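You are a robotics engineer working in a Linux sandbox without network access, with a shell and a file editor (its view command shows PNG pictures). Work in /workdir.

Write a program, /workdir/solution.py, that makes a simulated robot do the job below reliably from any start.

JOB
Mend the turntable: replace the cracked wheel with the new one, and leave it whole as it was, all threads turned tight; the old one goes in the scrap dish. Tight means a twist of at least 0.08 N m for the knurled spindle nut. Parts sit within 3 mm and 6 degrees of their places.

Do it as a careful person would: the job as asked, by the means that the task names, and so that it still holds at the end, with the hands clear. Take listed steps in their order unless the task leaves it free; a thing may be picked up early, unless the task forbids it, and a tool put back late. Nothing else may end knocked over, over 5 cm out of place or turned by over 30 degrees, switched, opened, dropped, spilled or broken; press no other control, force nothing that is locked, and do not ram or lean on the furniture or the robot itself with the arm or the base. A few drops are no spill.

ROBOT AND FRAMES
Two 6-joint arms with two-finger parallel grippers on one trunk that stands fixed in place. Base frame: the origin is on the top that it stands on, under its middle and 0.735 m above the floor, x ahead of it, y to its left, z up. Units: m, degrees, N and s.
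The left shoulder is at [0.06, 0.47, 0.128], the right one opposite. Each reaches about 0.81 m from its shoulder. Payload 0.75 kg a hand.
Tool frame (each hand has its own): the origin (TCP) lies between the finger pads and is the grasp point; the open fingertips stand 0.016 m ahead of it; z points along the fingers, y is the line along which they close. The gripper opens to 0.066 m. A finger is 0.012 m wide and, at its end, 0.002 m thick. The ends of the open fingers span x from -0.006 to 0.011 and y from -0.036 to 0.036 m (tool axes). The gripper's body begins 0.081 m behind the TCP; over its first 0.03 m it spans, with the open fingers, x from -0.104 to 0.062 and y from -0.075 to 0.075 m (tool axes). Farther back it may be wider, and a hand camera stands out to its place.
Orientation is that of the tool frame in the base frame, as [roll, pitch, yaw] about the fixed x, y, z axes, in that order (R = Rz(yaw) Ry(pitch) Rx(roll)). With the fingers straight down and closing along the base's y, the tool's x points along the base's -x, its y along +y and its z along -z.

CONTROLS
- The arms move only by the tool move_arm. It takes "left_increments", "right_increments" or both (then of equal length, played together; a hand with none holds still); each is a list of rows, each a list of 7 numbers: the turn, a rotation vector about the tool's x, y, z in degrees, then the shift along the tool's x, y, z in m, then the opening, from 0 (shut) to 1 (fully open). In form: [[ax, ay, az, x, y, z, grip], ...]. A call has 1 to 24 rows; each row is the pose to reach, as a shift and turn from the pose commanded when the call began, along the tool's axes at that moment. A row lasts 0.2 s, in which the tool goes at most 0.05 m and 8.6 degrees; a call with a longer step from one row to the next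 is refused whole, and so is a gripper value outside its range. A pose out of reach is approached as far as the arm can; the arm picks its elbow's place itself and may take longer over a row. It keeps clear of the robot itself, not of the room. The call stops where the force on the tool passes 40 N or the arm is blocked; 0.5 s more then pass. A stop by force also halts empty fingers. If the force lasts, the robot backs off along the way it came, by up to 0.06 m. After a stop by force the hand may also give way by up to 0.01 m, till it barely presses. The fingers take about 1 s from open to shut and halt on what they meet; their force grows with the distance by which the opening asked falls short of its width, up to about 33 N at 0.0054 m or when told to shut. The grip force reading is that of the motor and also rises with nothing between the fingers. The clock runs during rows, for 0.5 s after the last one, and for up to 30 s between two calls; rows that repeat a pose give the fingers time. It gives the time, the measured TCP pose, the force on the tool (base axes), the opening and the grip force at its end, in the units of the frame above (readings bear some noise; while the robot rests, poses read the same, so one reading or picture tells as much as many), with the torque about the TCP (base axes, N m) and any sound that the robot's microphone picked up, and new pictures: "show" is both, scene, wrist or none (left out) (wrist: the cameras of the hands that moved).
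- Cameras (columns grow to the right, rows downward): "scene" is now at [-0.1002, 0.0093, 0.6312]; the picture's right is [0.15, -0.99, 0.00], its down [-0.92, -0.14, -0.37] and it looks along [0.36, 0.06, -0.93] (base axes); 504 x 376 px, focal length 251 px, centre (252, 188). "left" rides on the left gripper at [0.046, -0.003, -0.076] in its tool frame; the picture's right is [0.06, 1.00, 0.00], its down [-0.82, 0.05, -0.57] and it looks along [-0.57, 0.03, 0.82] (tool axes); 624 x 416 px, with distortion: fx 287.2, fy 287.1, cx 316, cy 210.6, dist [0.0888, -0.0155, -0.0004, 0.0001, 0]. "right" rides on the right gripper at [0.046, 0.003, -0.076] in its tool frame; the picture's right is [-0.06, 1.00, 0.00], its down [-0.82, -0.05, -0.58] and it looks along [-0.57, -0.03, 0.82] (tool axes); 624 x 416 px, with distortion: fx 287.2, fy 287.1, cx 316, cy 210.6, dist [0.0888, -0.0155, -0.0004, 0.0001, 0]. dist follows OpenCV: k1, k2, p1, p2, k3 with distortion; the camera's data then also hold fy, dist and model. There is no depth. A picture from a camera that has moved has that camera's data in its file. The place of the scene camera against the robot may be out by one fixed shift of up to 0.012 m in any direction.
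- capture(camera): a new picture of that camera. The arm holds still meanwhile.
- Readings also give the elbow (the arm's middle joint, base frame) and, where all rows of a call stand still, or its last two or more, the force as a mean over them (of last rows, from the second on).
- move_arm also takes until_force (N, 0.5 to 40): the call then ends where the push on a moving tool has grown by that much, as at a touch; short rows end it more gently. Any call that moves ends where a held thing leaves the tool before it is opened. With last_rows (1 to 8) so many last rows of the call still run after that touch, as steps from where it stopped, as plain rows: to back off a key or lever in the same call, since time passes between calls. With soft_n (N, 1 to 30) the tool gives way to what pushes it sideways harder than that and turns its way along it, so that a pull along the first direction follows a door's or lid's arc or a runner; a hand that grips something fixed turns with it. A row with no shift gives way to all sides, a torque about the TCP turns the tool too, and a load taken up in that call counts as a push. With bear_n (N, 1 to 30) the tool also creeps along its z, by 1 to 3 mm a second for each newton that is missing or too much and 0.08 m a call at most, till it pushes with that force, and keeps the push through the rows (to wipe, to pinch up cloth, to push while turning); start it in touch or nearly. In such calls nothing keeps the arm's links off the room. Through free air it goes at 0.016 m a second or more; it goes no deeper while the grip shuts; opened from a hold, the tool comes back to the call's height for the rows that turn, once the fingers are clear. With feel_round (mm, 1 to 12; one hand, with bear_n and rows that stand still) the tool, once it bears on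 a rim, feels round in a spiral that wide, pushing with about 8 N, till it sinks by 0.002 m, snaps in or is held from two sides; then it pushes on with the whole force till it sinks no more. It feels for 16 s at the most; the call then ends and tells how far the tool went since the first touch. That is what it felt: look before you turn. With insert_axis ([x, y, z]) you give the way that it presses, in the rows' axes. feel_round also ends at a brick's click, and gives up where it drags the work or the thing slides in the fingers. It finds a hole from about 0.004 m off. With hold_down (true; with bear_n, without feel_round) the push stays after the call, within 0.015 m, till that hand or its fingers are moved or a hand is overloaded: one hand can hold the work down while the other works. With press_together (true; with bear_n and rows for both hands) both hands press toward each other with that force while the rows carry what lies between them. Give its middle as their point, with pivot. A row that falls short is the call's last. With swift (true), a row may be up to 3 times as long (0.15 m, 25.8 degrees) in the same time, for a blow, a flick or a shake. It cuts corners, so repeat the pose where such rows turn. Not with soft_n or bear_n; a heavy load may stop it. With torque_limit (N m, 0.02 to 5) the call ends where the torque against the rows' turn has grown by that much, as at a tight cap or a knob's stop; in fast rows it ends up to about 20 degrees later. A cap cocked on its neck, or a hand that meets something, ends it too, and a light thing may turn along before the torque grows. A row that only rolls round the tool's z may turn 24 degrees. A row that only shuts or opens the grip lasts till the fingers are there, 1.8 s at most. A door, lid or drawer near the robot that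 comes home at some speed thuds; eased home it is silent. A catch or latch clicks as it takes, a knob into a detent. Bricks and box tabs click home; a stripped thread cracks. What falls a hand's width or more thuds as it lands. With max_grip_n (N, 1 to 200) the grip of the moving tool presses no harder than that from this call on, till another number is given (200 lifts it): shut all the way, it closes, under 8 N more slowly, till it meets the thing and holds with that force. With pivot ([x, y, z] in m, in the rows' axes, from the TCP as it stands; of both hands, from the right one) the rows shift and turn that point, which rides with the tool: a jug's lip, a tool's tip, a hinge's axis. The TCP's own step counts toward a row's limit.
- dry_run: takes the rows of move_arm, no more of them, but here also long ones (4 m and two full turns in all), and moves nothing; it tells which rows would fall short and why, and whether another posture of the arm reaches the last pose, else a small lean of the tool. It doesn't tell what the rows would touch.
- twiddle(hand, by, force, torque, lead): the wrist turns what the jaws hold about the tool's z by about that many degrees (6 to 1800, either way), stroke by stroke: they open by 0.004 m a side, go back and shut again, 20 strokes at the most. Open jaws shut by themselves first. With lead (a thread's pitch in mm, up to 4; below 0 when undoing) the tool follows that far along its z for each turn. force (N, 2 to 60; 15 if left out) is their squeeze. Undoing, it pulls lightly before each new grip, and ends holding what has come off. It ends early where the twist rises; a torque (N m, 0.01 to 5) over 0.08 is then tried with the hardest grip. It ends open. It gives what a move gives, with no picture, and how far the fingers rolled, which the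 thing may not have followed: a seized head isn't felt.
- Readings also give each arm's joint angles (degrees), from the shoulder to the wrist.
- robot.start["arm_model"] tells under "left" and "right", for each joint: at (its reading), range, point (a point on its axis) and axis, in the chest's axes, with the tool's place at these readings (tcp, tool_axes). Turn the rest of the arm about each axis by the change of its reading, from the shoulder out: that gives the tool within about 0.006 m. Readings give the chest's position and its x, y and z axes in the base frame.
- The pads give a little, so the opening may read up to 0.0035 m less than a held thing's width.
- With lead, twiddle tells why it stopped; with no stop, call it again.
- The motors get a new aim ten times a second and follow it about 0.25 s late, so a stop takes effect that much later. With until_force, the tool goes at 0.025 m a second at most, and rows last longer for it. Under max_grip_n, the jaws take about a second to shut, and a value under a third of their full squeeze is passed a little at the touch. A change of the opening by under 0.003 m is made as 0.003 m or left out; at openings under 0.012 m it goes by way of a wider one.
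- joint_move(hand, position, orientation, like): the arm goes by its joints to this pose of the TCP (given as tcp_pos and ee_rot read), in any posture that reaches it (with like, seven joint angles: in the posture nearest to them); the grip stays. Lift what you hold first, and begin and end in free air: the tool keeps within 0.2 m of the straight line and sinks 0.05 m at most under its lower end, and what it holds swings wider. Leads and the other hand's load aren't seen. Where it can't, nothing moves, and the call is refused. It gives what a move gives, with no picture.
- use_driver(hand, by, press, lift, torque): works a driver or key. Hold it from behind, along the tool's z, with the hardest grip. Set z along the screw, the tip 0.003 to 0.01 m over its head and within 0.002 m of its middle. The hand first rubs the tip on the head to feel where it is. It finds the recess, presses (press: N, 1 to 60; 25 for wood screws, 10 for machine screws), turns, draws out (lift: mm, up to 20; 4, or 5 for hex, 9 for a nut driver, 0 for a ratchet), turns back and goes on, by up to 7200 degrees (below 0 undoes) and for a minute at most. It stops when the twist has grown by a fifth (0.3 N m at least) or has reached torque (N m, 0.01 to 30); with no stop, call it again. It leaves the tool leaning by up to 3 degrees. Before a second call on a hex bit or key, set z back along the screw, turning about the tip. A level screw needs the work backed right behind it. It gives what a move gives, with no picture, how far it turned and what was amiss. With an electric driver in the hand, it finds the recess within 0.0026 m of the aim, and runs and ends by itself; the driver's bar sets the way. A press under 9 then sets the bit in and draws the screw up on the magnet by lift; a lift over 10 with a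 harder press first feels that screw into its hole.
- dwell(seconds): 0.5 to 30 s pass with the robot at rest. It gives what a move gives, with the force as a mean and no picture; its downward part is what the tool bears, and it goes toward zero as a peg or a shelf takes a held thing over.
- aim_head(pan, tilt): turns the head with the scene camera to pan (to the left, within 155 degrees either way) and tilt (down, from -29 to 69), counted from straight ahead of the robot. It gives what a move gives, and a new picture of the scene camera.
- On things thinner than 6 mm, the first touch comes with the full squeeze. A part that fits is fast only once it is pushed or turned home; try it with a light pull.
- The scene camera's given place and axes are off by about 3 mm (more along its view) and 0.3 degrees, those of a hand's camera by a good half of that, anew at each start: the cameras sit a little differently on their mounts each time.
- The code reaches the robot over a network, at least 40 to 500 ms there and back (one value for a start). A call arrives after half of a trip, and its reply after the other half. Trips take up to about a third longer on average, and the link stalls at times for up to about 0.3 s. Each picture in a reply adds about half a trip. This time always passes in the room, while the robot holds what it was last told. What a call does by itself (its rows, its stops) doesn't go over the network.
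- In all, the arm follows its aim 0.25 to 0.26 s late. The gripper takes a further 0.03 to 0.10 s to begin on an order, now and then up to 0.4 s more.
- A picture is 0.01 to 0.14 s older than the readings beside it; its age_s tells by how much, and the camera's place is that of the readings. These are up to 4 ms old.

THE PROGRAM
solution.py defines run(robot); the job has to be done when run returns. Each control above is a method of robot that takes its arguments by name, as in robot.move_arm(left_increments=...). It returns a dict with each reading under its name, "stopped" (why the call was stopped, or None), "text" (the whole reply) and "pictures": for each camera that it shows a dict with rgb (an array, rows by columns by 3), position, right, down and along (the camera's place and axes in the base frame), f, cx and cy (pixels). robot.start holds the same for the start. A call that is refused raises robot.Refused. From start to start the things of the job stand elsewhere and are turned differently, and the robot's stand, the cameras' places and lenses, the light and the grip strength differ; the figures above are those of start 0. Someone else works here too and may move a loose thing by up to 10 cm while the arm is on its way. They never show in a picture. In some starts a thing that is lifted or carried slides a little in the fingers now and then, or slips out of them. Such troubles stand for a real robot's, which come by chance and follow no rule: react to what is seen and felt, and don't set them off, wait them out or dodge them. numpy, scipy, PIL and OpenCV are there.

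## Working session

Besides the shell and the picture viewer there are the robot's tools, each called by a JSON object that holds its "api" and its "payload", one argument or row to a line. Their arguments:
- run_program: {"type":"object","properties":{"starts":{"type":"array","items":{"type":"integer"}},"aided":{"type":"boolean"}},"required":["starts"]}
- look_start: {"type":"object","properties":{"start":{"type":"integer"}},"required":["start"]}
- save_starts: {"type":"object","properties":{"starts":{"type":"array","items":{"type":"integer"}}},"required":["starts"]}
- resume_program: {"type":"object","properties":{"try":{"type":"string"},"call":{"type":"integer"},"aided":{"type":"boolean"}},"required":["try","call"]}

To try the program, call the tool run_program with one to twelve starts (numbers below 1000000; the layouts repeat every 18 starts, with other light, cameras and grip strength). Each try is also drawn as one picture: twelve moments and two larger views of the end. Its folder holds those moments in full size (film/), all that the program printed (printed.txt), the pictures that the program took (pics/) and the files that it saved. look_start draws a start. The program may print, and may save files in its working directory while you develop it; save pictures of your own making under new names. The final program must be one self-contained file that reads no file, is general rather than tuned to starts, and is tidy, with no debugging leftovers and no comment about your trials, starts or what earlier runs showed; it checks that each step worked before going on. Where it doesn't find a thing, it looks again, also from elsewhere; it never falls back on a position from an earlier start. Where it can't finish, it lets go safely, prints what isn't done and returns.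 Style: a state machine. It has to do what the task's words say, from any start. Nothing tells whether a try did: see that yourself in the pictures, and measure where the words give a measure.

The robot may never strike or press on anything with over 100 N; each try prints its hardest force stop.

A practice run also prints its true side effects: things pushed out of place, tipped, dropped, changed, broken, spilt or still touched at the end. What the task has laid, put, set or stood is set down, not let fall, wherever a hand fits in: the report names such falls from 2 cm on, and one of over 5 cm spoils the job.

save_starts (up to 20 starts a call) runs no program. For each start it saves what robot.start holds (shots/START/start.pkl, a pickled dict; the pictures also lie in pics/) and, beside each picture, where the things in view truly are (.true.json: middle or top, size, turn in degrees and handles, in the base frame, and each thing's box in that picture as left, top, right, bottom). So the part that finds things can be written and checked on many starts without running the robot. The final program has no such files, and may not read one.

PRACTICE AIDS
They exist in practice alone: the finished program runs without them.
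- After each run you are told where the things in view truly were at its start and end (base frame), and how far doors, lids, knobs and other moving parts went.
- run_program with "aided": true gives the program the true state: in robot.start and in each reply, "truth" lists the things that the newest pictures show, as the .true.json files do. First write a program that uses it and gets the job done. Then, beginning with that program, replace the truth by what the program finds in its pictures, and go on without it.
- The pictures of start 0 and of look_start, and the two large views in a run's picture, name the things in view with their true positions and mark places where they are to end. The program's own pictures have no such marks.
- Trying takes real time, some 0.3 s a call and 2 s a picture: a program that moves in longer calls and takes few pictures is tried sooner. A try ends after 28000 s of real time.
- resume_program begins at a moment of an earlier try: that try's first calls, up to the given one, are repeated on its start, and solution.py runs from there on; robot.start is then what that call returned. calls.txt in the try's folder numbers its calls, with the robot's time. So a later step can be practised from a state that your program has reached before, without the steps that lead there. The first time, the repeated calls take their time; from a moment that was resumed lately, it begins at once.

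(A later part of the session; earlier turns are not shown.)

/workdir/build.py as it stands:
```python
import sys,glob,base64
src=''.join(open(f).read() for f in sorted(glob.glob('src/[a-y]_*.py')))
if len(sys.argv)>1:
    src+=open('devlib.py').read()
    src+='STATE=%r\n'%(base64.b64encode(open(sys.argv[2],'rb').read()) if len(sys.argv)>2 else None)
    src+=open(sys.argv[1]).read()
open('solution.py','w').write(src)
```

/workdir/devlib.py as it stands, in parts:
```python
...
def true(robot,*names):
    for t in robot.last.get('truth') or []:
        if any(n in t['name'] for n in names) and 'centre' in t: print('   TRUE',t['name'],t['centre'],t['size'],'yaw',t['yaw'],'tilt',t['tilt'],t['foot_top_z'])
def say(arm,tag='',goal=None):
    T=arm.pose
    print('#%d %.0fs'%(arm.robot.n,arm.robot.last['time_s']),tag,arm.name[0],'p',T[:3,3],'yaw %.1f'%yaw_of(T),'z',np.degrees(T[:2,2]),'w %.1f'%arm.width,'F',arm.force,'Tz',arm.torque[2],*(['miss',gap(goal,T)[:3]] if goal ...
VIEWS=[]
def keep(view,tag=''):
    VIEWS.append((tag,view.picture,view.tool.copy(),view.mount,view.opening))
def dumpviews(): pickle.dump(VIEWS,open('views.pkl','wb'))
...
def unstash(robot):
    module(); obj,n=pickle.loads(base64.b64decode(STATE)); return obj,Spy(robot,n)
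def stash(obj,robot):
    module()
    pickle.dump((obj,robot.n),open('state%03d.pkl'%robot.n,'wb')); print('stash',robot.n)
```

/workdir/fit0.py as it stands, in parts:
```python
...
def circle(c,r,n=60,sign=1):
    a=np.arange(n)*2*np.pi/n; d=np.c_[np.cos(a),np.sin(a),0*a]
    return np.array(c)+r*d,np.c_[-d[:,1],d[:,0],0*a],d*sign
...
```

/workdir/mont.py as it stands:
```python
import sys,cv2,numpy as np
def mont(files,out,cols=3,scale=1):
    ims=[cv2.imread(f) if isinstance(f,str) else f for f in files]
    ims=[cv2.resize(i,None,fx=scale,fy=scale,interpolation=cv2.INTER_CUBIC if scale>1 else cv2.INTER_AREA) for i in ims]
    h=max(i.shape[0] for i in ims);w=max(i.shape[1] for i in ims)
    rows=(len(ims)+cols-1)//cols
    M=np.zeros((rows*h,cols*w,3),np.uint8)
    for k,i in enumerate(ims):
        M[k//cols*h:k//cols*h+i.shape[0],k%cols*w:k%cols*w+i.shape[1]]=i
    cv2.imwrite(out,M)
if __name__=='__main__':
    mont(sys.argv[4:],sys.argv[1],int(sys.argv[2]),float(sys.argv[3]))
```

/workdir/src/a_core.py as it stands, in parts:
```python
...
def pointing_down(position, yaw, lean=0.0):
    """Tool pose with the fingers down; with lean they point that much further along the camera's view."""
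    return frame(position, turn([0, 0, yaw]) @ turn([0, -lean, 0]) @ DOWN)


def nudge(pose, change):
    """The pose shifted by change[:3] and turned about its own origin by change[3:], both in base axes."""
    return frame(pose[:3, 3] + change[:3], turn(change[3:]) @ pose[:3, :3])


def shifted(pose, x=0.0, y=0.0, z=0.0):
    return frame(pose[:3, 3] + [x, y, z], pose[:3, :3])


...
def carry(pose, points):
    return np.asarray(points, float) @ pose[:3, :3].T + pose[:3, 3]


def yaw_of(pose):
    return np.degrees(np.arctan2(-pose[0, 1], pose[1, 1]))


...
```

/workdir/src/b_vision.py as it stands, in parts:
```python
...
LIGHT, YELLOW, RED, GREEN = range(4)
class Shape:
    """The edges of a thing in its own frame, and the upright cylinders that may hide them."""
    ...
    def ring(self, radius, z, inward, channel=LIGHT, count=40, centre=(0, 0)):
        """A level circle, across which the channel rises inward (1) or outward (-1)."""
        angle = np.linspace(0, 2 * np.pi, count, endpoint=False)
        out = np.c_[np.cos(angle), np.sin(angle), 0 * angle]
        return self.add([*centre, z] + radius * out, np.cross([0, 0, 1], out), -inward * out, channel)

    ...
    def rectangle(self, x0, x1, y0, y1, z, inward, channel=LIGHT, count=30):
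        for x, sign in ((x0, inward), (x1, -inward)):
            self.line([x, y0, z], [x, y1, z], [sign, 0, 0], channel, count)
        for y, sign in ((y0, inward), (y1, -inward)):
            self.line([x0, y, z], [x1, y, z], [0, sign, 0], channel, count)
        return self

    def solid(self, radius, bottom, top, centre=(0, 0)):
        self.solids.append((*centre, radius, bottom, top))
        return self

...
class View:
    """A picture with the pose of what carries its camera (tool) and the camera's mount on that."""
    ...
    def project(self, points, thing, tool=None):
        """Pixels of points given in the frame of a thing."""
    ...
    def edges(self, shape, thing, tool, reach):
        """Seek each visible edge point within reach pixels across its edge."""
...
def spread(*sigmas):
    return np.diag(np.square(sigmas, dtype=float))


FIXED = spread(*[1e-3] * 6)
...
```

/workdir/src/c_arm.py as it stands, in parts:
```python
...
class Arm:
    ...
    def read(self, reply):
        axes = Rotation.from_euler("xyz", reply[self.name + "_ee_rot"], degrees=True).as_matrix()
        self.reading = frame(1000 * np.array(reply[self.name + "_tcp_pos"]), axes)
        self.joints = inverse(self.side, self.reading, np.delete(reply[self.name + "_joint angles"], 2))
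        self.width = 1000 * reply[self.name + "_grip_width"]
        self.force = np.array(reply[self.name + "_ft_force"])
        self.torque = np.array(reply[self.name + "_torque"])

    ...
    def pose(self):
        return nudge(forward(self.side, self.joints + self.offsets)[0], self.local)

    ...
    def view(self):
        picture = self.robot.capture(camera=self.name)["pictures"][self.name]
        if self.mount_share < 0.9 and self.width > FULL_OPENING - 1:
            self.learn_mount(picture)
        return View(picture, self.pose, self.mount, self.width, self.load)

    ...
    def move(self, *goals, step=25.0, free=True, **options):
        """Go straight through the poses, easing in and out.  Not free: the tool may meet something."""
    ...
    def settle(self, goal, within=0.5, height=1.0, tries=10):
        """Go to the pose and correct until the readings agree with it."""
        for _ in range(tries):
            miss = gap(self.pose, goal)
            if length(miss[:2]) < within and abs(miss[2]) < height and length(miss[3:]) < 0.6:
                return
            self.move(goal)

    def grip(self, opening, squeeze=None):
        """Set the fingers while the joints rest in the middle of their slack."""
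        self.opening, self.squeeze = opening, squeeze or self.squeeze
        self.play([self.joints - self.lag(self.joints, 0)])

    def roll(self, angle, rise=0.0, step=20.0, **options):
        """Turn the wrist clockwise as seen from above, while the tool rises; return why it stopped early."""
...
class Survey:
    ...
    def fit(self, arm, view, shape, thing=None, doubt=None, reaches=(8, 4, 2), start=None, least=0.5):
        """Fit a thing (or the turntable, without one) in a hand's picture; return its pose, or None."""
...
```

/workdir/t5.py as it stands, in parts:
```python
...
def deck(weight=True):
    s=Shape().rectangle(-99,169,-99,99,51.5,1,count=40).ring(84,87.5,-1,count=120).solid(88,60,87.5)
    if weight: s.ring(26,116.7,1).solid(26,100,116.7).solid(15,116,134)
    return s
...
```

```bash
cd /workdir && cat > e4.py <<'E'
def deck_shape(weight=True,nut=False):
    s=Shape().rectangle(-99,169,-99,99,51.5,1,count=40).ring(84,87.5,-1,count=120).solid(88,60,87.5)
    if weight: s.ring(26,116.7,1).solid(26,100,116.7).solid(15,116,134)
    else: s.ring(19,100,1)
    return s
def run(robot):
    (R,L,S),robot=unstash(robot); R.robot=L.robot=robot
    def over(z,yaw=90,dx=0,dy=0): return pointing_down(S.deck[:3,3]+[dx,dy,z],yaw)
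    def look(tag='',sh=None):
        v=R.view(); ok=S.fit(R,v,sh or deck_shape(False),least=.3); keep(v,tag)
        print('  look',ok is not None,'%.2f'%S.last[4],S.last[5][:6],'deck',S.deck[:2,3],'%.1f'%yaw_of(S.deck))
    R.roll(np.clip(-35-R.joints[5],-400,400)); say(R)
    g=over(123.5,yaw_of(R.pose)); R.settle(g); R.grip(0); say(R,'grip',g); look('nut0')
    for dz in(2,4,8,20):
        R.move(shifted(g,z=dz),free=False); say(R,dz,g)
        if R.pose[2,3]<g[2,3]+dz-3: print('stuck'); return dumpviews()
    look('nut20'); true(robot,'nut')
    R.move(over(160),pointing_down([10,-205,160],90),pointing_down([10,-205,28],90)); say(R)
    for z in(21,19,17.5):
        R.move(pointing_down([10,-205,z],90),free=False); say(R,z)
        if R.force[2]>10: break
    R.grip(40); R.move(pointing_down([10,-205,45],90)); keep(R.view(),'nutset'); true(robot,'nut')
    R.grip(66); R.move(pointing_down([10,-205,160],90),over(140)); look('hub')
    R.move(over(115,dy=40)); look('spindle')
    g=over(120,dy=-3); R.settle(g); look('hub2')
    g=over(105.5,dy=-3); R.settle(g); say(R,'',g); stash((R,L,S),robot); R.grip(0); say(R,'grip',g); look('hubheld')
    for dz in(3,10,25,45,70):
        R.move(shifted(g,z=dz),free=dz>3); say(R,dz,g)
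        if R.pose[2,3]<g[2,3]+dz-8: print('stuck'); return dumpviews()
        if dz>5: keep(R.view(),'lift'); true(robot,'platter')
    print(R.trim); stash((R,L,S),robot)
    R.move(pointing_down([265,-470,175],60),pointing_down([265,-470,55],60),step=15); say(R); true(robot,'platter')
    for z in np.arange(48,30,-1.5):
        R.move(pointing_down([265,-470,z],60),free=False); say(R,z)
        if R.pose[2,3]>z+1.5: break
    R.grip(66); R.move(pointing_down([265,-470,80],60)); keep(R.view(),'platterset'); true(robot,'platter')
    plate=Shape().rectangle(-99,169,-99,99,51.5,1,count=60)
    R.move(pointing_down([265,-470,175],60),over(190,dy=-20)); look('open',plate); print(robot.last['truth']); stash((R,L,S),robot)
    dumpviews()
E
python3 build.py e4.py runs/016_start0/state084.pkl
```

```text
(no output)
```

{"api": "resume_program", "payload": {
  "try": "016_start0",
  "call": 84,
  "aided": true
}}

```text
start 0: the program ran to its end; ended at 141 s after 9 calls; force stops 0; side effects: turntable nut is still touched; picture: runs/017_start0/film.png
truly, at the start (base frame, m): turntable middle [0.194, -0.124, 0.054], turned 102.0 degrees; new wheel middle [0.25, 0.163, 0.017], turned 80.0 degrees; platter middle [0.201, -0.158, 0.08], turned 102.0 degrees; record weight middle [0.201, -0.158, 0.117], turned 102.0 degrees; turntable scrap top [0.0, 0.194, 0.004], turned 73.0 degrees; spares tray middle [0.222, 0.203, 0.006], turned 80.0 degrees
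truly, at the end (base frame, m): turntable middle [0.193, -0.125, 0.054], turned 101.0 degrees; new wheel middle [0.25, 0.163, 0.017], turned 80.0 degrees; platter middle [0.2, -0.16, 0.08], turned 101.0 degrees; record weight middle [-0.003, -0.282, 0.017], turned 102.0 degrees; knurled spindle nut middle [0.2, -0.16, 0.111], turned 101.0 degrees; turntable scrap top [0.0, 0.194, 0.004], turned 73.0 degrees; spares tray middle [0.222, 0.203, 0.006], turned 80.0 degrees; turntable leaflet middle [-0.192, -0.088, 0.133], turned 93.0 degrees; scrap dish middle [0.0, 0.194, 0.011], turned 73.0 degrees
#85 133s  r p [ 201.56 -156.19  124.93] yaw 101.4 z [-0.12 -0.02] w 31.7 F [ 1.4  2.1 -1. ] Tz 0.04
#90 138s grip r p [ 200.65 -155.21  123.73] yaw 101.6 z [-0.12 -0.02] w 20.8 F [-1.  -0.2  0.3] Tz -0.01 miss [-1.13  0.28  0.23]
  look True 0.90 [ 1.05  0.74  0.03 -0.03 -0.    0.01] deck [ 201.95 -155.36] 102.1
#92 140s 2 r p [ 201.8  -154.48  123.66] yaw 101.3 z [-0.03 -0.04] w 20.8 F [ 5.2 14.8 -2.5] Tz 0.02 miss [0.02 1.01 0.16]
#93 141s 4 r p [ 201.69 -155.58  123.73] yaw 101.3 z [-0.17 -0.37] w 21.0 F [ -4.2  -6.2 -20.6] Tz -0.01 miss [-0.08 -0.08  0.23]
stuck
```

```bash
cd /workdir && python3 - <<'E'
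s=open('e4.py').read()
s=s.replace("""    R.roll(np.clip(-35-R.joints[5],-400,400)); say(R)
    g=over(123.5,yaw_of(R.pose));""","""    nut=Shape().ring(10.9,12,1,YELLOW)
    def height(z):
        v=R.view(); S.fit(R,v,deck_shape(False),least=.3); keep(v,'nut')
        x,C,sh=v.fit(nut,shifted(S.deck,z=z),block_diag(FIXED,spread(.1,.1,2,.1,.1,.1)),(6,3,2)); print('   nut',z+x[8],x[6:8],sh,S.last[4]); true(robot,'nut'); return z+x[8]
    z=height(105.4)
    for k in range(8):
        R.roll(np.clip(150-R.joints[5],1,400))
        g=over(z+18.5,yaw_of(R.pose)); R.settle(g,within=.7); R.grip(0); R.roll(-300,0.8); R.grip(32)
        z0,z=z,height(z+.5)
        if z<z0+.2: break
    stash((R,L,S),robot)
    R.roll(np.clip(-35-R.joints[5],-400,400)); say(R)
    g=over(z+18.5,yaw_of(R.pose));""")
s=s.replace("for dz in(2,4,8,20):","for dz in(3.5,8,20):")
open('e4.py','w').write(s)
E
python3 build.py e4.py runs/016_start0/state084.pkl
```

```text
(no output)
```

{"api": "resume_program", "payload": {
  "try": "016_start0",
  "call": 84,
  "aided": true
}}

```text
start 0: the program ran to its end; ended at 217 s after 59 calls; force stops 0; side effects: none; picture: runs/018_start0/film.png
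truly, at the start (base frame, m): turntable middle [0.194, -0.124, 0.054], turned 102.0 degrees; new wheel middle [0.25, 0.163, 0.017], turned 80.0 degrees; platter middle [0.201, -0.158, 0.08], turned 102.0 degrees; record weight middle [0.201, -0.158, 0.117], turned 102.0 degrees; turntable scrap top [0.0, 0.194, 0.004], turned 73.0 degrees; spares tray middle [0.222, 0.203, 0.006], turned 80.0 degrees
truly, at the end (base frame, m): turntable middle [0.193, -0.124, 0.054], turned 102.0 degrees; new wheel middle [0.25, 0.163, 0.017], turned 80.0 degrees; platter middle [0.263, -0.472, 0.02], turned 72.0 degrees; record weight middle [-0.003, -0.282, 0.017], turned 102.0 degrees; axle clip middle [0.239, -0.113, 0.074], turned 102.0 degrees; knurled spindle nut middle [0.008, -0.205, 0.006], turned -27.0 degrees; cracked wheel middle [0.239, -0.113, 0.064], turned 102.0 degrees; turntable scrap top [0.0, 0.194, 0.004], turned 73.0 degrees; spares tray middle [0.222, 0.203, 0.006], turned 80.0 degrees; turntable leaflet middle [-0.192, -0.088, 0.133], turned 93.0 degrees; scrap dish middle [0.0, 0.194, 0.011], turned 73.0 degrees
  0.    0.2 -13.2] Tz -0.01 miss [ 0.48 -0.22 68.71]
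   TRUE platter [0.201, -0.159, 0.15] [0.176, 0.176, 0.04] yaw 102.0 tilt 1 [0.129, 0.171]
[-0.11  0.35  0.12 -0.03 -0.09 -0.31]
stash 132
#134 205s  r p [ 266.42 -471.26   56.93] yaw 59.9 z [ 0.11 -0.1 ] w 36.3 F [ 1.9 -0.8  5.3] Tz 0.0
   TRUE platter [0.263, -0.474, 0.032] [0.176, 0.176, 0.04] yaw 72.0 tilt 0 [0.011, 0.052]
#135 206s 48.0 r p [ 265.37 -469.76   49.13] yaw 59.8 z [ 0.1  -0.13] w 36.3 F [ 1.5 -1.   4.2] Tz -0.03
#136 207s 46.5 r p [ 266.06 -469.59   47.33] yaw 59.8 z [ 0.1  -0.14] w 36.3 F [ 2.  -1.1  4.6] Tz -0.02
#137 208s 45.0 r p [ 265.47 -469.71   46.03] yaw 59.8 z [ 0.1  -0.15] w 36.3 F [ 2.3 -0.8  4.4] Tz -0.03
#138 208s 43.5 r p [ 265.45 -469.62   45.14] yaw 59.8 z [ 0.18 -0.2 ] w 36.5 F [ 1.3 -0.7  9.8] Tz -0.07
   TRUE platter [0.263, -0.472, 0.02] [0.176, 0.176, 0.04] yaw 72.0 tilt 0 [0.0, 0.04]
  look True 0.87 [ 0.37  0.96  0.66 -0.06  0.13  0.06] deck [ 201.89 -154.17] 102.0
[{'name': 'turntable', 'centre': [0.193, -0.124, 0.054], 'size': [0.28, 0.21, 0.108], 'yaw': 102.0, 'tilt': 0, 'foot_top_z': [0.0, 0.108]}, {'name': 'new wheel', 'centre': [0.25, 0.163, 0.017], 'size': [0.044, 0.044, 0.009], 'yaw': 80.0, 'tilt': 0, 'foot_top_z': [0.012, 0.021]}, {'name': 'platter', 'centre': [0.263, -0.472, 0.02], 'size': [0.176, 0.176, 0.04], 'yaw': 72.0, 'tilt': 0, 'foot_top_z': [0.0, 0.04]}, {'name': 'record weight', 'centre': [-0.003, -0.282, 0.017], 'size': [0.052, 0.052, 0.034], 'yaw': 102.0, 'tilt': 0, 'foot_top_z': [0.0, 0.034]}, {'name': 'axle clip', 'centre': [0.239, -0.113, 0.074], 'size': [0.016, 0.016, 0.01], 'yaw': 102.0, 'tilt': 0, 'foot_top_z': [0.068, 0.079]}, {'name': 'knurled spindle nut', 'centre': [0.008, -0.205, 0.006], 'size': [0.022, 0.022, 0.012], 'yaw': -27.0, 'tilt': 0, 'foot_top_z': [0.0, 0.012]}, {'name': 'cracked wheel', 'centre':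 [0.239, -0.113, 0.064], 'size': [0.044, 0.044, 0.009], 'yaw': 102.0, 'tilt': 0, 'foot_top_z': [0.059, 0.068]}, {'name': 'turntable scrap', 'top': [0.0, 0.194, 0.004], 'size': [0.104, 0.094], 'yaw': 73.0}, {'name': 'spares tray', 'centre': [0.222, 0.203, 0.006], 'size': [0.17, 0.17, 0.012], 'yaw': 80.0, 'tilt': 0, 'foot_top_z': [0.0, 0.012]}, {'name': 'turntable leaflet', 'centre': [-0.192, -0.088, 0.133], 'size': [0.42, 0.193, 0.265], 'yaw': 93.0, 'tilt': 0, 'foot_top_z': [0.0, 0.265]}, {'name': 'scrap dish', 'centre': [0.0, 0.194, 0.011], 'size': [0.11, 0.1, 0.022], 'yaw': 73.0, 'tilt': 0, 'foot_top_z': [0.0, 0.022]}]
stash 143
```

```bash
cd /workdir && head -32 runs/018_start0/printed.txt | cut -c1-150; python3 - <<'E'
from dv import *
V=pickle.load(open('runs/018_start0/views.pkl','rb')); print([v[0] for v in V])
pick=lambda t,i=0:[v for v in V if v[0]==t][i][1]['rgb'][...,::-1]
g=lambda im:(255*(im/255.)**.75).astype(np.uint8)
mont([g(pick('nut20')),g(pick('spindle')),g(pick('hubheld')),g(pick('lift',2)),g(pick('nutset')),g(pick('open'))],'v/a.png',3,0.8)
E
```

```text
   nut 105.51904054532373 [-0.02  0.  ] 0.6 0.8375
   TRUE knurled spindle nut [0.2, -0.158, 0.111] [0.022, 0.022, 0.012] yaw 103.0 tilt 0 [0.105, 0.117]
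   nut 106.36713155705418 [ 0.02 -0.04] 0.475 0.8125
   TRUE knurled spindle nut [0.2, -0.158, 0.112] [0.022, 0.022, 0.012] yaw 44.0 tilt 0 [0.106, 0.118]
   nut 106.31379983180491 [ 0.01 -0.01] 0.575 0.8765432098765432
   TRUE knurled spindle nut [0.201, -0.158, 0.112] [0.022, 0.022, 0.012] yaw -15.0 tilt 0 [0.106, 0.118]
stash 97
#98 158s  r p [ 202.73 -155.56  127.46] yaw 101.6 z [ 0.24 -0.11] w 31.5 F [-1.1 -0.6 -1.7] Tz 0.03
#101 162s grip r p [ 202.57 -155.15  124.29] yaw 101.6 z [ 0.04 -0.06] w 20.8 F [-0.5 -0.1 -0.4] Tz -0.03 miss [ 0.67  0.04 -0.53]
  look True 0.89 [-0.26 -0.71 -0.03 -0.07 -0.    0.06] deck [ 201.87 -155.32] 102.1
#103 163s 3.5 r p [ 201.97 -155.65  127.64] yaw 101.6 z [-0.13 -0.36] w 20.8 F [-0.6 -2.  -8.6] Tz 0.05 miss [ 0.07 -0.45  2.83]
#104 164s 8 r p [ 201.95 -155.63  132.75] yaw 101.5 z [-0.16 -0.26] w 20.8 F [ 0.4 -0.6 -9.7] Tz 0.05 miss [ 0.05 -0.43  7.94]
#105 165s 20 r p [ 201.87 -155.11  145.23] yaw 101.3 z [-0.07 -0.33] w 20.8 F [ 0.8 -1.2 -9.8] Tz 0.02 miss [-0.03  0.09 20.41]
  look True 0.92 [-0.26 -0.11  0.39 -0.02 -0.01  0.01] deck [ 201.85 -155.33] 102.1
   TRUE knurled spindle nut [0.2, -0.158, 0.134] [0.022, 0.022, 0.012] yaw -15.0 tilt 0 [0.128, 0.14]
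#107 171s  r p [   9.41 -205.95   28.08] yaw 89.9 z [-0.13 -0.13] w 20.8 F [-1.1  2.9  6.7] Tz 0.0
#108 172s 21 r p [  10.62 -205.22   21.28] yaw 89.7 z [-0.   -0.12] w 20.8 F [-2.3  2.9  7. ] Tz -0.12
#109 173s 19 r p [  10.25 -205.72   19.28] yaw 90.0 z [ 0.01 -0.21] w 20.8 F [0.1 2.5 6.5] Tz -0.07
#110 174s 17.5 r p [  10.25 -205.82   18.98] yaw 90.1 z [ 0.02 -0.21] w 20.8 F [2.7 0.5 9. ] Tz -0.03
   TRUE knurled spindle nut [0.008, -0.205, 0.006] [0.022, 0.022, 0.012] yaw -27.0 tilt 0 [0.0, 0.012]
  look True 0.94 [ 0.54  0.11 -0.35  0.08  0.07  0.12] deck [ 201.88 -155.3 ] 102.1
  look True 0.93 [-0.41  0.93 -0.29  0.06 -0.06 -0.02] deck [ 201.8  -154.61] 102.0
  look True 0.95 [-0.41 -0.9  -0.23 -0.15  0.05 -0.05] deck [ 201.75 -154.87] 102.0
#121 187s  r p [ 202.03 -157.88  105.49] yaw 89.9 z [0.02 0.14] w 65.7 F [0.  2.3 6.7] Tz 0.03 miss [ 0.28 -0.02 -0.02]
stash 121
#122 188s grip r p [ 201.65 -157.88  104.5 ] yaw 90.0 z [-0.17  0.14] w 36.5 F [-3.  -2.8 -0.1] Tz 0.02 miss [-0.1  -0.01 -1.  ]
  look True 0.94 [-0.03  0.4   0.29  0.05 -0.08 -0.09] deck [ 201.78 -154.84] 102.0
#124 189s 3 r p [ 201.38 -157.66  107.46] yaw 90.1 z [-0.3 -0.2] w 36.3 F [  0.3   1.5 -11.9] Tz 0.0 miss [-0.37  0.21  1.96]
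#125 190s 10 r p [ 201.54 -157.84  112.65] yaw 90.1 z [-0.31 -0.29] w 36.3 F [  0.2   1.2 -13.7] Tz 0.01 miss [-0.21  0.03  7.14]
   TRUE platter [0.2, -0.159, 0.088] [0.176, 0.176, 0.04] yaw 102.0 tilt 1 [0.067, 0.11]
#127 191s 25 r p [ 201.34 -158.29  127.93] yaw 90.1 z [-0.34 -0.38] w 36.3 F [ -0.9   0.5 -13. ] Tz -0.06 miss [-0.41 -0.42 22.43]
   TRUE platter [0.2, -0.159, 0.104] [0.176, 0.176, 0.04] yaw 102.0 tilt 1 [0.082, 0.125]
['nut', 'nut', 'nut', 'nut0', 'nut20', 'nutset', 'hub', 'spindle', 'hub2', 'hubheld', 'lift', 'lift', 'lift', 'lift', 'platterset', 'open']
```

View /workdir/v/a.png

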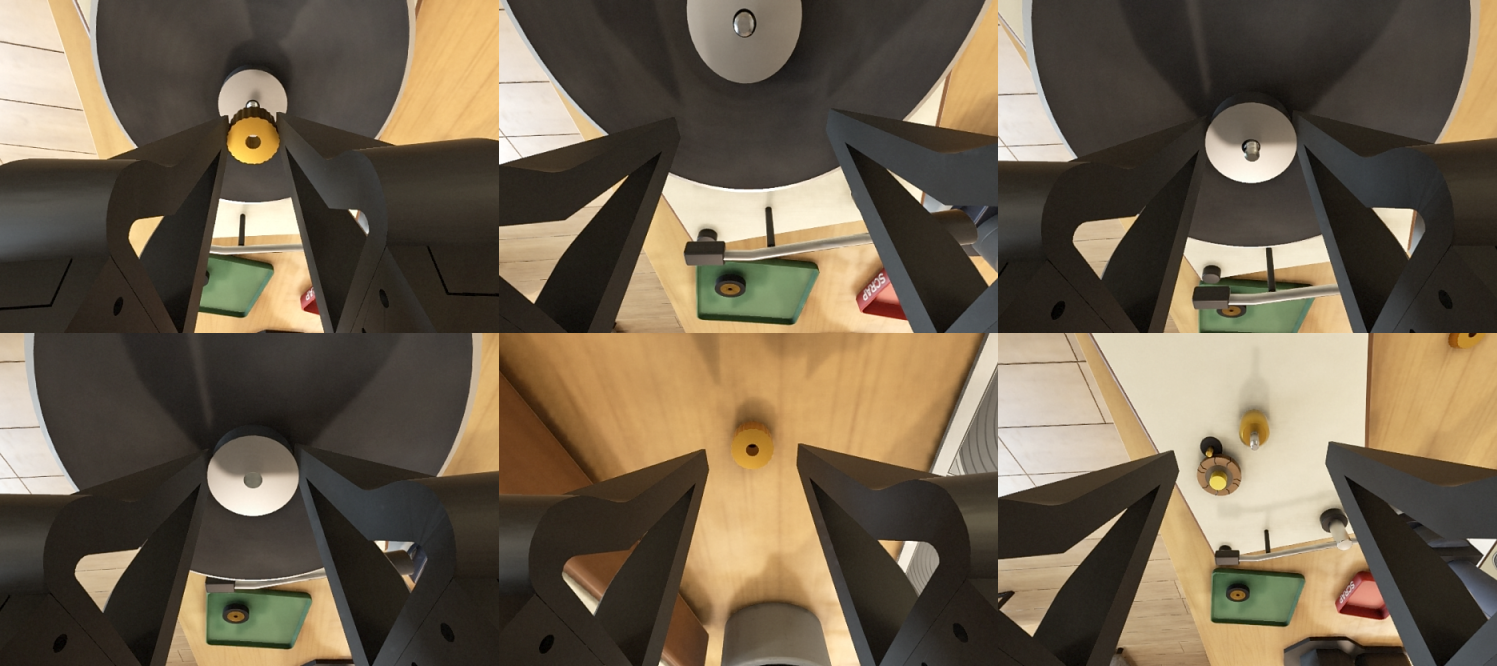

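```bash
cd /workdir && cat > e5.py <<'E'
def run(robot):
    (R,L,S),robot=unstash(robot); R.robot=L.robot=robot
    plate=Shape().rectangle(-99,169,-99,99,51.5,1,count=60)
    def at(u,v,z,yaw=90,lean=0): return pointing_down(carry(S.deck,[u,v,z]),yaw,lean)
    def look(tag=''):
        v=R.view(); ok=S.fit(R,v,plate,least=.3); keep(v,tag); VIEWS[-1]+=(S.deck.copy(),)
        print('  look',tag,ok is not None,'%.2f'%S.last[4],S.last[5][:6],'deck',S.deck[:2,3],'%.1f'%yaw_of(S.deck))
    for a in((36,-46,130,90),(20,-30,128,60),(20,-30,128,140),(20,-30,128,200),(20,-30,128,100),(20,-30,128,0),(20,-30,128,90),(40,-60,100,120)):
        R.move(at(*a)); look('in')
    g=at(36.5,-46.5,100,110); R.settle(g); look('cap')
    g=at(36.5,-46.5,86,110); R.settle(g); say(R,'',g); look('cap')
    stash((R,L,S),robot); dumpviews()
E
python3 build.py e5.py runs/018_start0/state143.pkl
```

```text
(no output)
```

{"api": "resume_program", "payload": {
  "try": "018_start0",
  "call": 143
}}

```text
start 0: the program ran to its end; ended at 254 s after 22 calls; force stops 0; side effects: none; picture: runs/019_start0/film.png
truly, at the start (base frame, m): turntable middle [0.194, -0.124, 0.054], turned 102.0 degrees; new wheel middle [0.25, 0.163, 0.017], turned 80.0 degrees; platter middle [0.201, -0.158, 0.08], turned 102.0 degrees; record weight middle [0.201, -0.158, 0.117], turned 102.0 degrees; turntable scrap top [0.0, 0.194, 0.004], turned 73.0 degrees; spares tray middle [0.222, 0.203, 0.006], turned 80.0 degrees
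truly, at the end (base frame, m): turntable middle [0.193, -0.124, 0.054], turned 102.0 degrees; new wheel middle [0.25, 0.163, 0.017], turned 80.0 degrees; platter middle [0.263, -0.472, 0.02], turned 72.0 degrees; record weight middle [-0.003, -0.282, 0.017], turned 102.0 degrees; axle clip middle [0.239, -0.113, 0.074], turned 102.0 degrees; knurled spindle nut middle [0.008, -0.205, 0.006], turned -27.0 degrees; cracked wheel middle [0.239, -0.113, 0.064], turned 102.0 degrees; turntable scrap top [0.0, 0.194, 0.004], turned 73.0 degrees; spares tray middle [0.222, 0.203, 0.006], turned 80.0 degrees; scrap dish middle [0.0, 0.194, 0.011], turned 73.0 degrees; turntable leaflet middle [-0.192, -0.088, 0.133], turned 93.0 degrees
  look in True 0.86 [ 0.86  0.4  -0.43 -0.03 -0.1   0.14] deck [ 202.4  -153.79] 102.0
  look in True 0.84 [-1.03 -0.41  0.32  0.02  0.11 -0.09] deck [ 202.14 -153.93] 102.0
  look in True 0.91 [ 1.1   0.11 -0.18 -0.01 -0.08  0.21] deck [ 202.44 -153.82] 102.0
  look in True 0.90 [-0.27  0.48  0.25 -0.03 -0.06 -0.15] deck [ 202.19 -153.95] 102.0
  look in True 0.89 [-0.15 -0.14 -0.55  0.02  0.04 -0.08] deck [ 202.28 -153.79] 102.0
  look in True 0.90 [ 0.52 -0.31 -0.15  0.01  0.09 -0.11] deck [ 202.4  -153.75] 102.0
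  look in True 0.86 [-0.24  0.23  0.3   0.03 -0.    0.2 ] deck [ 202.39 -153.78] 102.0
  look in True 0.80 [ 0.72 -0.07 -0.06 -0.04 -0.02  0.05] deck [ 202.62 -153.8 ] 102.1
  look cap True 0.89 [-0.62  0.1  -0.17  0.04  0.03 -0.07] deck [ 202.55 -153.65] 102.1
#164 253s  r p [ 240.29 -108.57   85.8 ] yaw 110.2 z [ 0.16 -0.09] w 65.9 F [ 7.4 14.  -1.5] Tz -0.01 miss [-0.12 -0.32 -0.2 ]
  look cap True 0.89 [ 0.31  0.    0.23  0.01 -0.02  0.03] deck [ 202.56 -153.75] 102.1
stash 165
```

```bash
cd /workdir && cat >> dv.py <<'E'
def views(run):
    out=[]
    for v in pickle.load(open(f'runs/{run}/views.pkl','rb')):
        w=View(v[1],v[2],v[3],v[4]); w.tag=v[0]; w.deck=v[5] if len(v)>5 else None; out.append(w)
    return out
def crop(v,T,X,size=160,scale=3,marks=None,gamma=.75):
    c=np.round(v.project(np.array(X,float),T)); im=(255*(v.picture['rgb'][...,::-1]/255.)**gamma).astype(np.uint8)
    im=cv2.resize(cv2.getRectSubPix(im,(size+1,size+1),tuple(c)),None,fx=scale,fy=scale,interpolation=cv2.INTER_CUBIC)
    if marks is not None:
        for u in (v.project(marks,T)-c+size/2+.5)*scale-.5: cv2.circle(im,tuple(np.int32(np.round(u*16))),16,(0,0,255),-1,cv2.LINE_AA,4)
    return im
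E
python3 - <<'E'
from dv import *
V=views('019_start0')
mont([crop(V[i],V[i].deck,X,200,2.4) for i,X in((1,[18,-28,70]),(3,[18,-28,70]),(5,[18,-28,70]),(7,[30,-46,66]),(8,[30,-46,66]),(9,[30,-46,66]))],'v/a.png',3,1)
E
```

```text
(no output)
```

View /workdir/v/a.png

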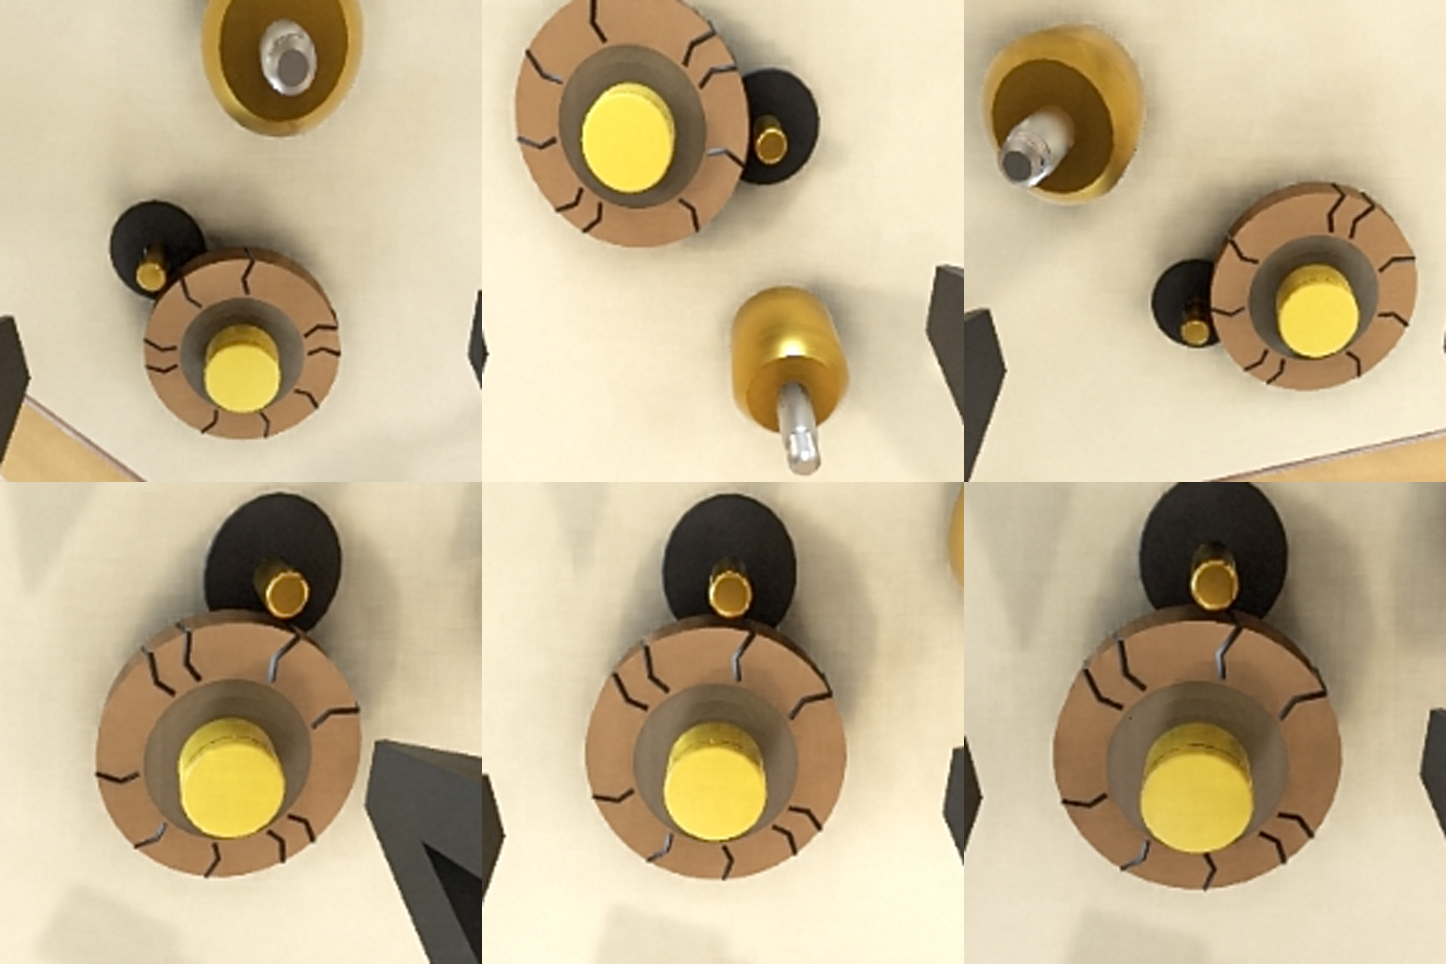

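```bash
cd /workdir && cat > e6.py <<'E'
def run(robot):
    (R,L,S),robot=unstash(robot); R.robot=L.robot=robot
    plate=Shape().rectangle(-99,169,-99,99,51.5,1,count=60)
    def at(u,v,z,yaw=102,lean=0): return pointing_down(carry(S.deck,[u,v,z]),yaw,lean)
    def look(tag=''):
        v=R.view(); ok=S.fit(R,v,plate,least=.3); keep(v,tag); VIEWS[-1]+=(S.deck.copy(),)
        print('  look',tag,ok is not None,'%.2f'%S.last[4],S.last[5][:6],'deck',S.deck[:2,3],'%.1f'%yaw_of(S.deck)); return v
    def down(u,v,z0,z1,yaw=102):
        for z in np.arange(z0,z1,-1.5):
            R.move(at(u,v,z,yaw),free=False); say(R,z)
            if R.pose[2,3]>z+1.4: break
    v=look(); x,C,sh=v.fit(Shape().ring(8,78.8,1,YELLOW),nudge(S.deck,np.r_[S.deck[:3,:3]@[36,-46,0],0,0,0]),block_diag(FIXED,spread(2,2,1,.1,.1,.1)),(10,5,2)); c=np.array([36,-46,0])+S.deck[:3,:3].T@x[6:9]; print('cap',c,sh)
    g=at(c[0]-1.5,c[1],86.3); R.settle(g); R.grip(0); say(R,'grip',g); look('capheld')
    for dz in np.arange(1.5,20,1.5):
        R.move(shifted(g,z=dz),free=False); say(R,dz,g)
        if R.pose[2,3]>g[2,3]+dz-1.5 and dz>4: break
        if dz>4: robot.capture(camera='right'); true(robot,'clip','turntable')
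    print(robot.last['text'])
    R.move(shifted(g,z=30)); look('capup'); true(robot,'clip','wheel')
    R.move(at(115,-20,116,102),at(115,-20,76)); down(115,-20,72,62); R.grip(40); R.move(at(115,-20,95)); look('capset'); true(robot,'clip')
    R.grip(66); R.move(at(115,-20,110),at(c[0]-2,c[1],100)); look('wheel'); stash((R,L,S),robot)
    g=at(c[0]-2,c[1],76); R.settle(g); R.grip(0); say(R,'grip',g); look('wheelheld')
    for dz in(3,8,15,30): R.move(shifted(g,z=dz),free=dz>3); say(R,dz,g)
    look('wheelup'); true(robot,'wheel')
    R.move(at(75,50,115),at(75,50,74)); down(75,50,70,62); R.grip(66); R.move(at(75,50,100)); look('wheelset'); true(robot,'wheel')
    for a in((c[0],c[1],100,102),(c[0],c[1],100,180),(c[0]-20,c[1],100,102),(c[0],c[1]-15,100,20)):
        R.move(at(*a)); look('pin')
    stash((R,L,S),robot); dumpviews()
E
python3 build.py e6.py runs/019_start0/state165.pkl
```

```text
(no output)
```

{"api": "resume_program", "payload": {
  "try": "019_start0",
  "call": 165,
  "aided": true
}}

```text
start 0: the program ran to its end; ended at 305 s after 43 calls; force stops 0; side effects: none; picture: runs/020_start0/film.png
truly, at the start (base frame, m): turntable middle [0.194, -0.124, 0.054], turned 102.0 degrees; new wheel middle [0.25, 0.163, 0.017], turned 80.0 degrees; platter middle [0.201, -0.158, 0.08], turned 102.0 degrees; record weight middle [0.201, -0.158, 0.117], turned 102.0 degrees; turntable scrap top [0.0, 0.194, 0.004], turned 73.0 degrees; spares tray middle [0.222, 0.203, 0.006], turned 80.0 degrees
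truly, at the end (base frame, m): turntable middle [0.195, -0.121, 0.054], turned 101.0 degrees; new wheel middle [0.25, 0.163, 0.017], turned 80.0 degrees; platter middle [0.263, -0.472, 0.02], turned 72.0 degrees; record weight middle [-0.003, -0.282, 0.017], turned 102.0 degrees; axle clip middle [0.198, -0.04, 0.057], turned 101.0 degrees; knurled spindle nut middle [0.008, -0.205, 0.006], turned -27.0 degrees; cracked wheel middle [0.138, -0.091, 0.057], turned 101.0 degrees; turntable scrap top [0.0, 0.194, 0.004], turned 73.0 degrees; spares tray middle [0.222, 0.203, 0.006], turned 80.0 degrees; scrap dish middle [0.0, 0.194, 0.011], turned 73.0 degrees; turntable leaflet middle [-0.192, -0.088, 0.133], turned 93.0 degrees
, 0.017] [0.044, 0.044, 0.009] yaw 80.0 tilt 0 [0.012, 0.021]
   TRUE axle clip [0.239, -0.113, 0.105] [0.016, 0.016, 0.01] yaw 101.0 tilt 0 [0.099, 0.11]
   TRUE cracked wheel [0.239, -0.113, 0.064] [0.044, 0.044, 0.009] yaw 102.0 tilt 0 [0.059, 0.068]
#178 266s 72.0 r p [198.73 -38.53  76.49] yaw 101.9 z [-0.08  0.24] w 14.9 F [ 0.1  1.2 17.9] Tz -0.2
  look capset True 0.58 [-1.95  3.04 -0.32  0.13  0.    0.27] deck [ 202.48 -152.7 ] 102.0
   TRUE axle clip [0.198, -0.04, 0.057] [0.016, 0.016, 0.01] yaw 101.0 tilt 0 [0.052, 0.063]
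  look wheel True 0.96 [-0.2  -1.68 -2.13 -0.41 -0.2   0.03] deck [ 202.54 -152.95] 102.0
stash 184
#188 277s grip r p [ 241.   -108.35   77.02] yaw 102.0 z [-0.15  0.1 ] w 42.2 F [1.9 0.5 0.6] Tz 0.0 miss [ 0.16 -0.09  1.01]
  look wheelheld True 0.80 [ 0.05  0.17  0.22  0.07 -0.05  0.01] deck [ 202.55 -152.91] 102.0
#190 278s 3 r p [ 240.99 -107.98   79.3 ] yaw 102.1 z [ 0.05 -0.1 ] w 42.2 F [ 0.6 -1.9 -6.4] Tz 0.03 miss [0.15 0.27 3.29]
#191 279s 8 r p [ 240.87 -107.76   83.92] yaw 102.0 z [ 0.02 -0.  ] w 42.2 F [ -1.5  -1.7 -10.1] Tz 0.01 miss [0.03 0.49 7.92]
#192 280s 15 r p [ 241.13 -107.94   90.54] yaw 102.1 z [0.01 0.01] w 42.2 F [ -0.4  -1.5 -11. ] Tz 0.01 miss [ 0.3   0.32 14.54]
#193 281s 30 r p [ 241.05 -107.88  105.9 ] yaw 102.2 z [-0.03  0.12] w 42.2 F [-1.  -1.2 -9.3] Tz 0.01 miss [ 0.22  0.37 29.9 ]
  look wheelup True 0.82 [-0.32  0.03  0.04  0.    0.09  0.02] deck [ 202.53 -152.96] 102.0
   TRUE new wheel [0.25, 0.163, 0.017] [0.044, 0.044, 0.009] yaw 80.0 tilt 0 [0.012, 0.021]
   TRUE cracked wheel [0.24, -0.111, 0.093] [0.044, 0.044, 0.009] yaw 101.0 tilt 0 [0.088, 0.097]
#196 285s 70.0 r p [137.85 -89.62  70.61] yaw 102.0 z [ 0.   -0.04] w 42.2 F [-0.2  3.4  8.5] Tz -0.1
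#197 286s 68.5 r p [137.85 -89.42  70.62] yaw 102.3 z [-0.01  0.07] w 42.2 F [ 0.8  9.1 15.2] Tz 0.06
  look wheelset True 0.85 [-0.77 -0.46 -0.4  -0.05  0.19  0.14] deck [ 202.23 -152.71] 101.9
   TRUE new wheel [0.25, 0.163, 0.017] [0.044, 0.044, 0.009] yaw 80.0 tilt 0 [0.012, 0.021]
   TRUE cracked wheel [0.138, -0.091, 0.057] [0.044, 0.044, 0.009] yaw 101.0 tilt 0 [0.052, 0.061]
  look pin True 0.92 [ 1.1   0.22  0.37  0.11 -0.15 -0.26] deck [ 202.19 -152.52] 101.8
  look pin True 0.84 [ 0.45 -1.5   1.21  0.08  0.06  0.19] deck [ 202.6  -152.41] 101.9
  look pin True 0.93 [-0.45 -0.24 -0.37  0.05 -0.02 -0.12] deck [ 202.62 -152.46] 101.9
  look pin True 0.50 [-0.61 -0.25  0.73  0.01  0.03 -0.04] deck [ 202.5  -152.63] 101.9
stash 208
```

```bash
cd /workdir && head -14 runs/020_start0/printed.txt | cut -c1-170; python3 - <<'E'
from dv import *
V=views('020_start0'); print([v.tag for v in V])
mont([crop(V[i],V[i].deck,X,200,2) for i,X in((2,[30,-46,90]),(3,[115,-20,58]),(4,[30,-46,66]),(6,[30,-46,80]),(9,[30,-46,60]),(10,[30,-46,62]))],'v/a.png',3,1)
E
```

```text
  look  True 0.89 [-0.    0.01 -0.    0.01 -0.01 -0.01] deck [ 202.56 -153.74] 102.1
cap [ 37.77 -46.73  -1.57] 0.975
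#168 257s grip r p [ 240.71 -108.13   86.95] yaw 101.9 z [-0.13 -0.03] w 14.9 F [-1.6 -1.2 -0.7] Tz -0.01 miss [0.03 0.37 0.65]
  look capheld True 0.50 [-0.06 -0.03 -0.1  -0.02 -0.01  0.02] deck [ 202.57 -153.72] 102.1
#170 258s 1.5 r p [ 240.65 -108.17   86.85] yaw 102.1 z [-0.02 -0.02] w 14.9 F [ 9.4 19.3  0.5] Tz 0.0 miss [-0.03  0.33  0.55]
#171 259s 3.0 r p [ 240.65 -108.27   86.85] yaw 102.1 z [-0.02 -0.02] w 14.9 F [  0.8   2.1 -12.1] Tz 0.09 miss [-0.03  0.23  0.55]
#172 260s 4.5 r p [ 240.55 -108.36   87.55] yaw 102.0 z [-0.02 -0.03] w 14.9 F [-3.2 -6.4 -0.8] Tz 0.11 miss [-0.13  0.14  1.25]
   TRUE turntable [0.193, -0.124, 0.054] [0.28, 0.21, 0.108] yaw 102.0 tilt 0 [0.0, 0.108]
   TRUE axle clip [0.238, -0.113, 0.079] [0.016, 0.016, 0.01] yaw 101.0 tilt 0 [0.074, 0.084]
   TRUE turntable leaflet [-0.192, -0.088, 0.133] [0.42, 0.193, 0.265] yaw 93.0 tilt 0 [0.0, 0.265]
#174 261s 6.0 r p [ 240.   -108.95   93.45] yaw 102.0 z [-0.01 -0.12] w 14.9 F [-0.4 -1.2 -9.1] Tz -0.02 miss [-0.68 -0.45  7.15]
time_s: 261.3
left_tcp_pos: [0.3017, 0.4003, 0.2437]
left_ee_rot: [-178.7, -0.5, 90.1]
['', 'capheld', 'capup', 'capset', 'wheel', 'wheelheld', 'wheelup', 'wheelset', 'pin', 'pin', 'pin', 'pin']
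```

View /workdir/v/a.png

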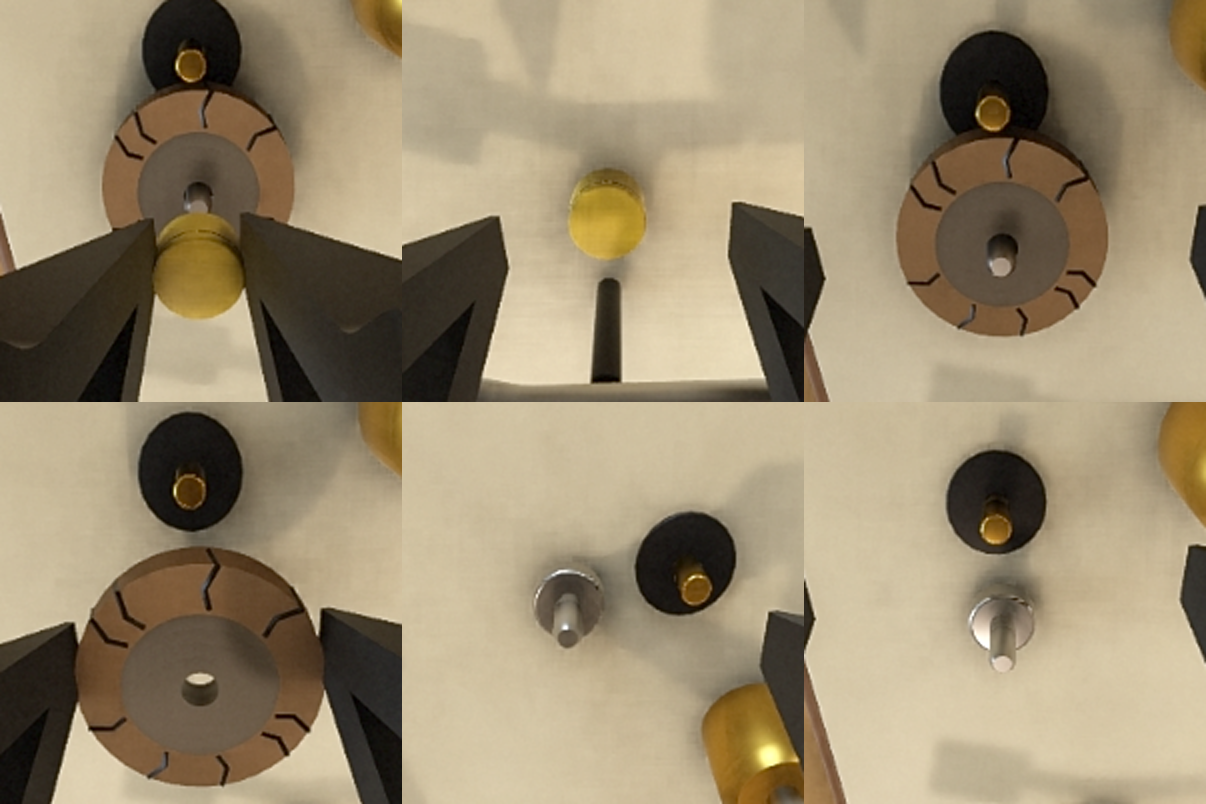

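```bash
cd /workdir && cat >> dv.py <<'E'
def ringfit(vs,x0,inward,ch=LIGHT,solids=(),reaches=(6,3,2,2),free=(0,1,2,3),name=''):
    from scipy.optimize import least_squares
    x=np.array(x0,float); free=list(free)
    for reach in reaches:
        M=[]
        for v in vs:
            s=Shape().ring(x[3],x[2],inward,ch,60,x[:2]); s.solids=list(solids)
            P,px,n,vis=v.edges(s,v.deck,v.tool,reach); M.append((v,(P-x[:3])/x[3],px,n))
        def f(y):
            z=x.copy(); z[free]=y
            return np.concatenate([((v.project(z[:3]+z[3]*d,v.deck)-px)*n).sum(1) for v,d,px,n in M])
        r=least_squares(f,x[free],loss='cauchy',f_scale=max(.25,reach/8)); x[free]=r.x
    print(name,x,'n',len(r.fun),'med %.2f'%np.median(abs(r.fun))); return x
def ortho(v,T,z,x0,x1,y0,y1,res,gamma=.75):
    xs=np.arange(x0,x1,res); ys=np.arange(y1,y0,-res)
    X=np.stack(np.broadcast_arrays(xs[None,:],ys[:,None],z),-1); uv=v.project(X,T).astype(np.float32)
    return (255*(cv2.remap(v.picture['rgb'][...,::-1].copy(),uv,None,cv2.INTER_LINEAR)/255.)**gamma).astype(np.uint8)
E
python3 - <<'E'
from dv import *
A=views('019_start0'); B=views('020_start0'); P=B[8:11]
cap=(37.7,-46.7,8,68,78); wh=(37.7,-46.7,22,59,68)
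ringfit(A,[37.7,-46.7,78,8],1,YELLOW,name='cap top')
ringfit(A,[37.7,-46.7,68,22],-1,solids=[cap],name='wheel top')
ringfit(A,[37.7,-46.7,68,13],-1,solids=[cap],name='wheel hub')
ringfit(A+P,[11,-43,53,10],-1,solids=[wh],name='motor',reaches=(10,6,3,2))
ringfit(A+P,[11,-43,70,3],1,YELLOW,name='capstan',reaches=(8,5,3,2))
ringfit(A[:7],[0,0,52,12],1,YELLOW,solids=[(0,0,11,53,80)],name='bearing foot')
ringfit(A[:7],[0,0,78,12],1,YELLOW,name='bearing top',reaches=(10,6,3,2))
ims=[]
ring=lambda c,r,z:Shape().ring(r,z,1,count=12,centre=c).points
for i in(1,2,3,5): ims.append(crop(A[i],A[i].deck,[0,0,90],110,3.2,np.vstack([ring((0,0),3,106),ring((0,0),3.5,100),ring((0,0),12,80)])))
for v in (B[4],B[8],B[9],B[10]): ims.append(crop(v,v.deck,[37.7,-46.7,68],70,5,np.vstack([ring((37.7,-46.7),2.5,75),ring((37.7,-46.7),7,59)])))
mont(ims,'v/a.png',4,1)
E
```

```text
cap top [ 37.07 -46.69  78.7    7.92] n 586 med 0.33
wheel top [ 36.84 -46.62  67.89  22.15] n 476 med 0.35
wheel hub [ 36.94 -46.64  68.47  13.98] n 494 med 0.27
motor [ 10.56 -46.64  53.64  10.9 ] n 521 med 0.30
capstan [ 10.49 -46.69  68.88   2.98] n 747 med 0.37
bearing foot [-0.11 -0.3  56.47 12.91] n 136 med 0.34
bearing top [ 0.09 -0.45 76.26 13.19] n 131 med 0.45
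```

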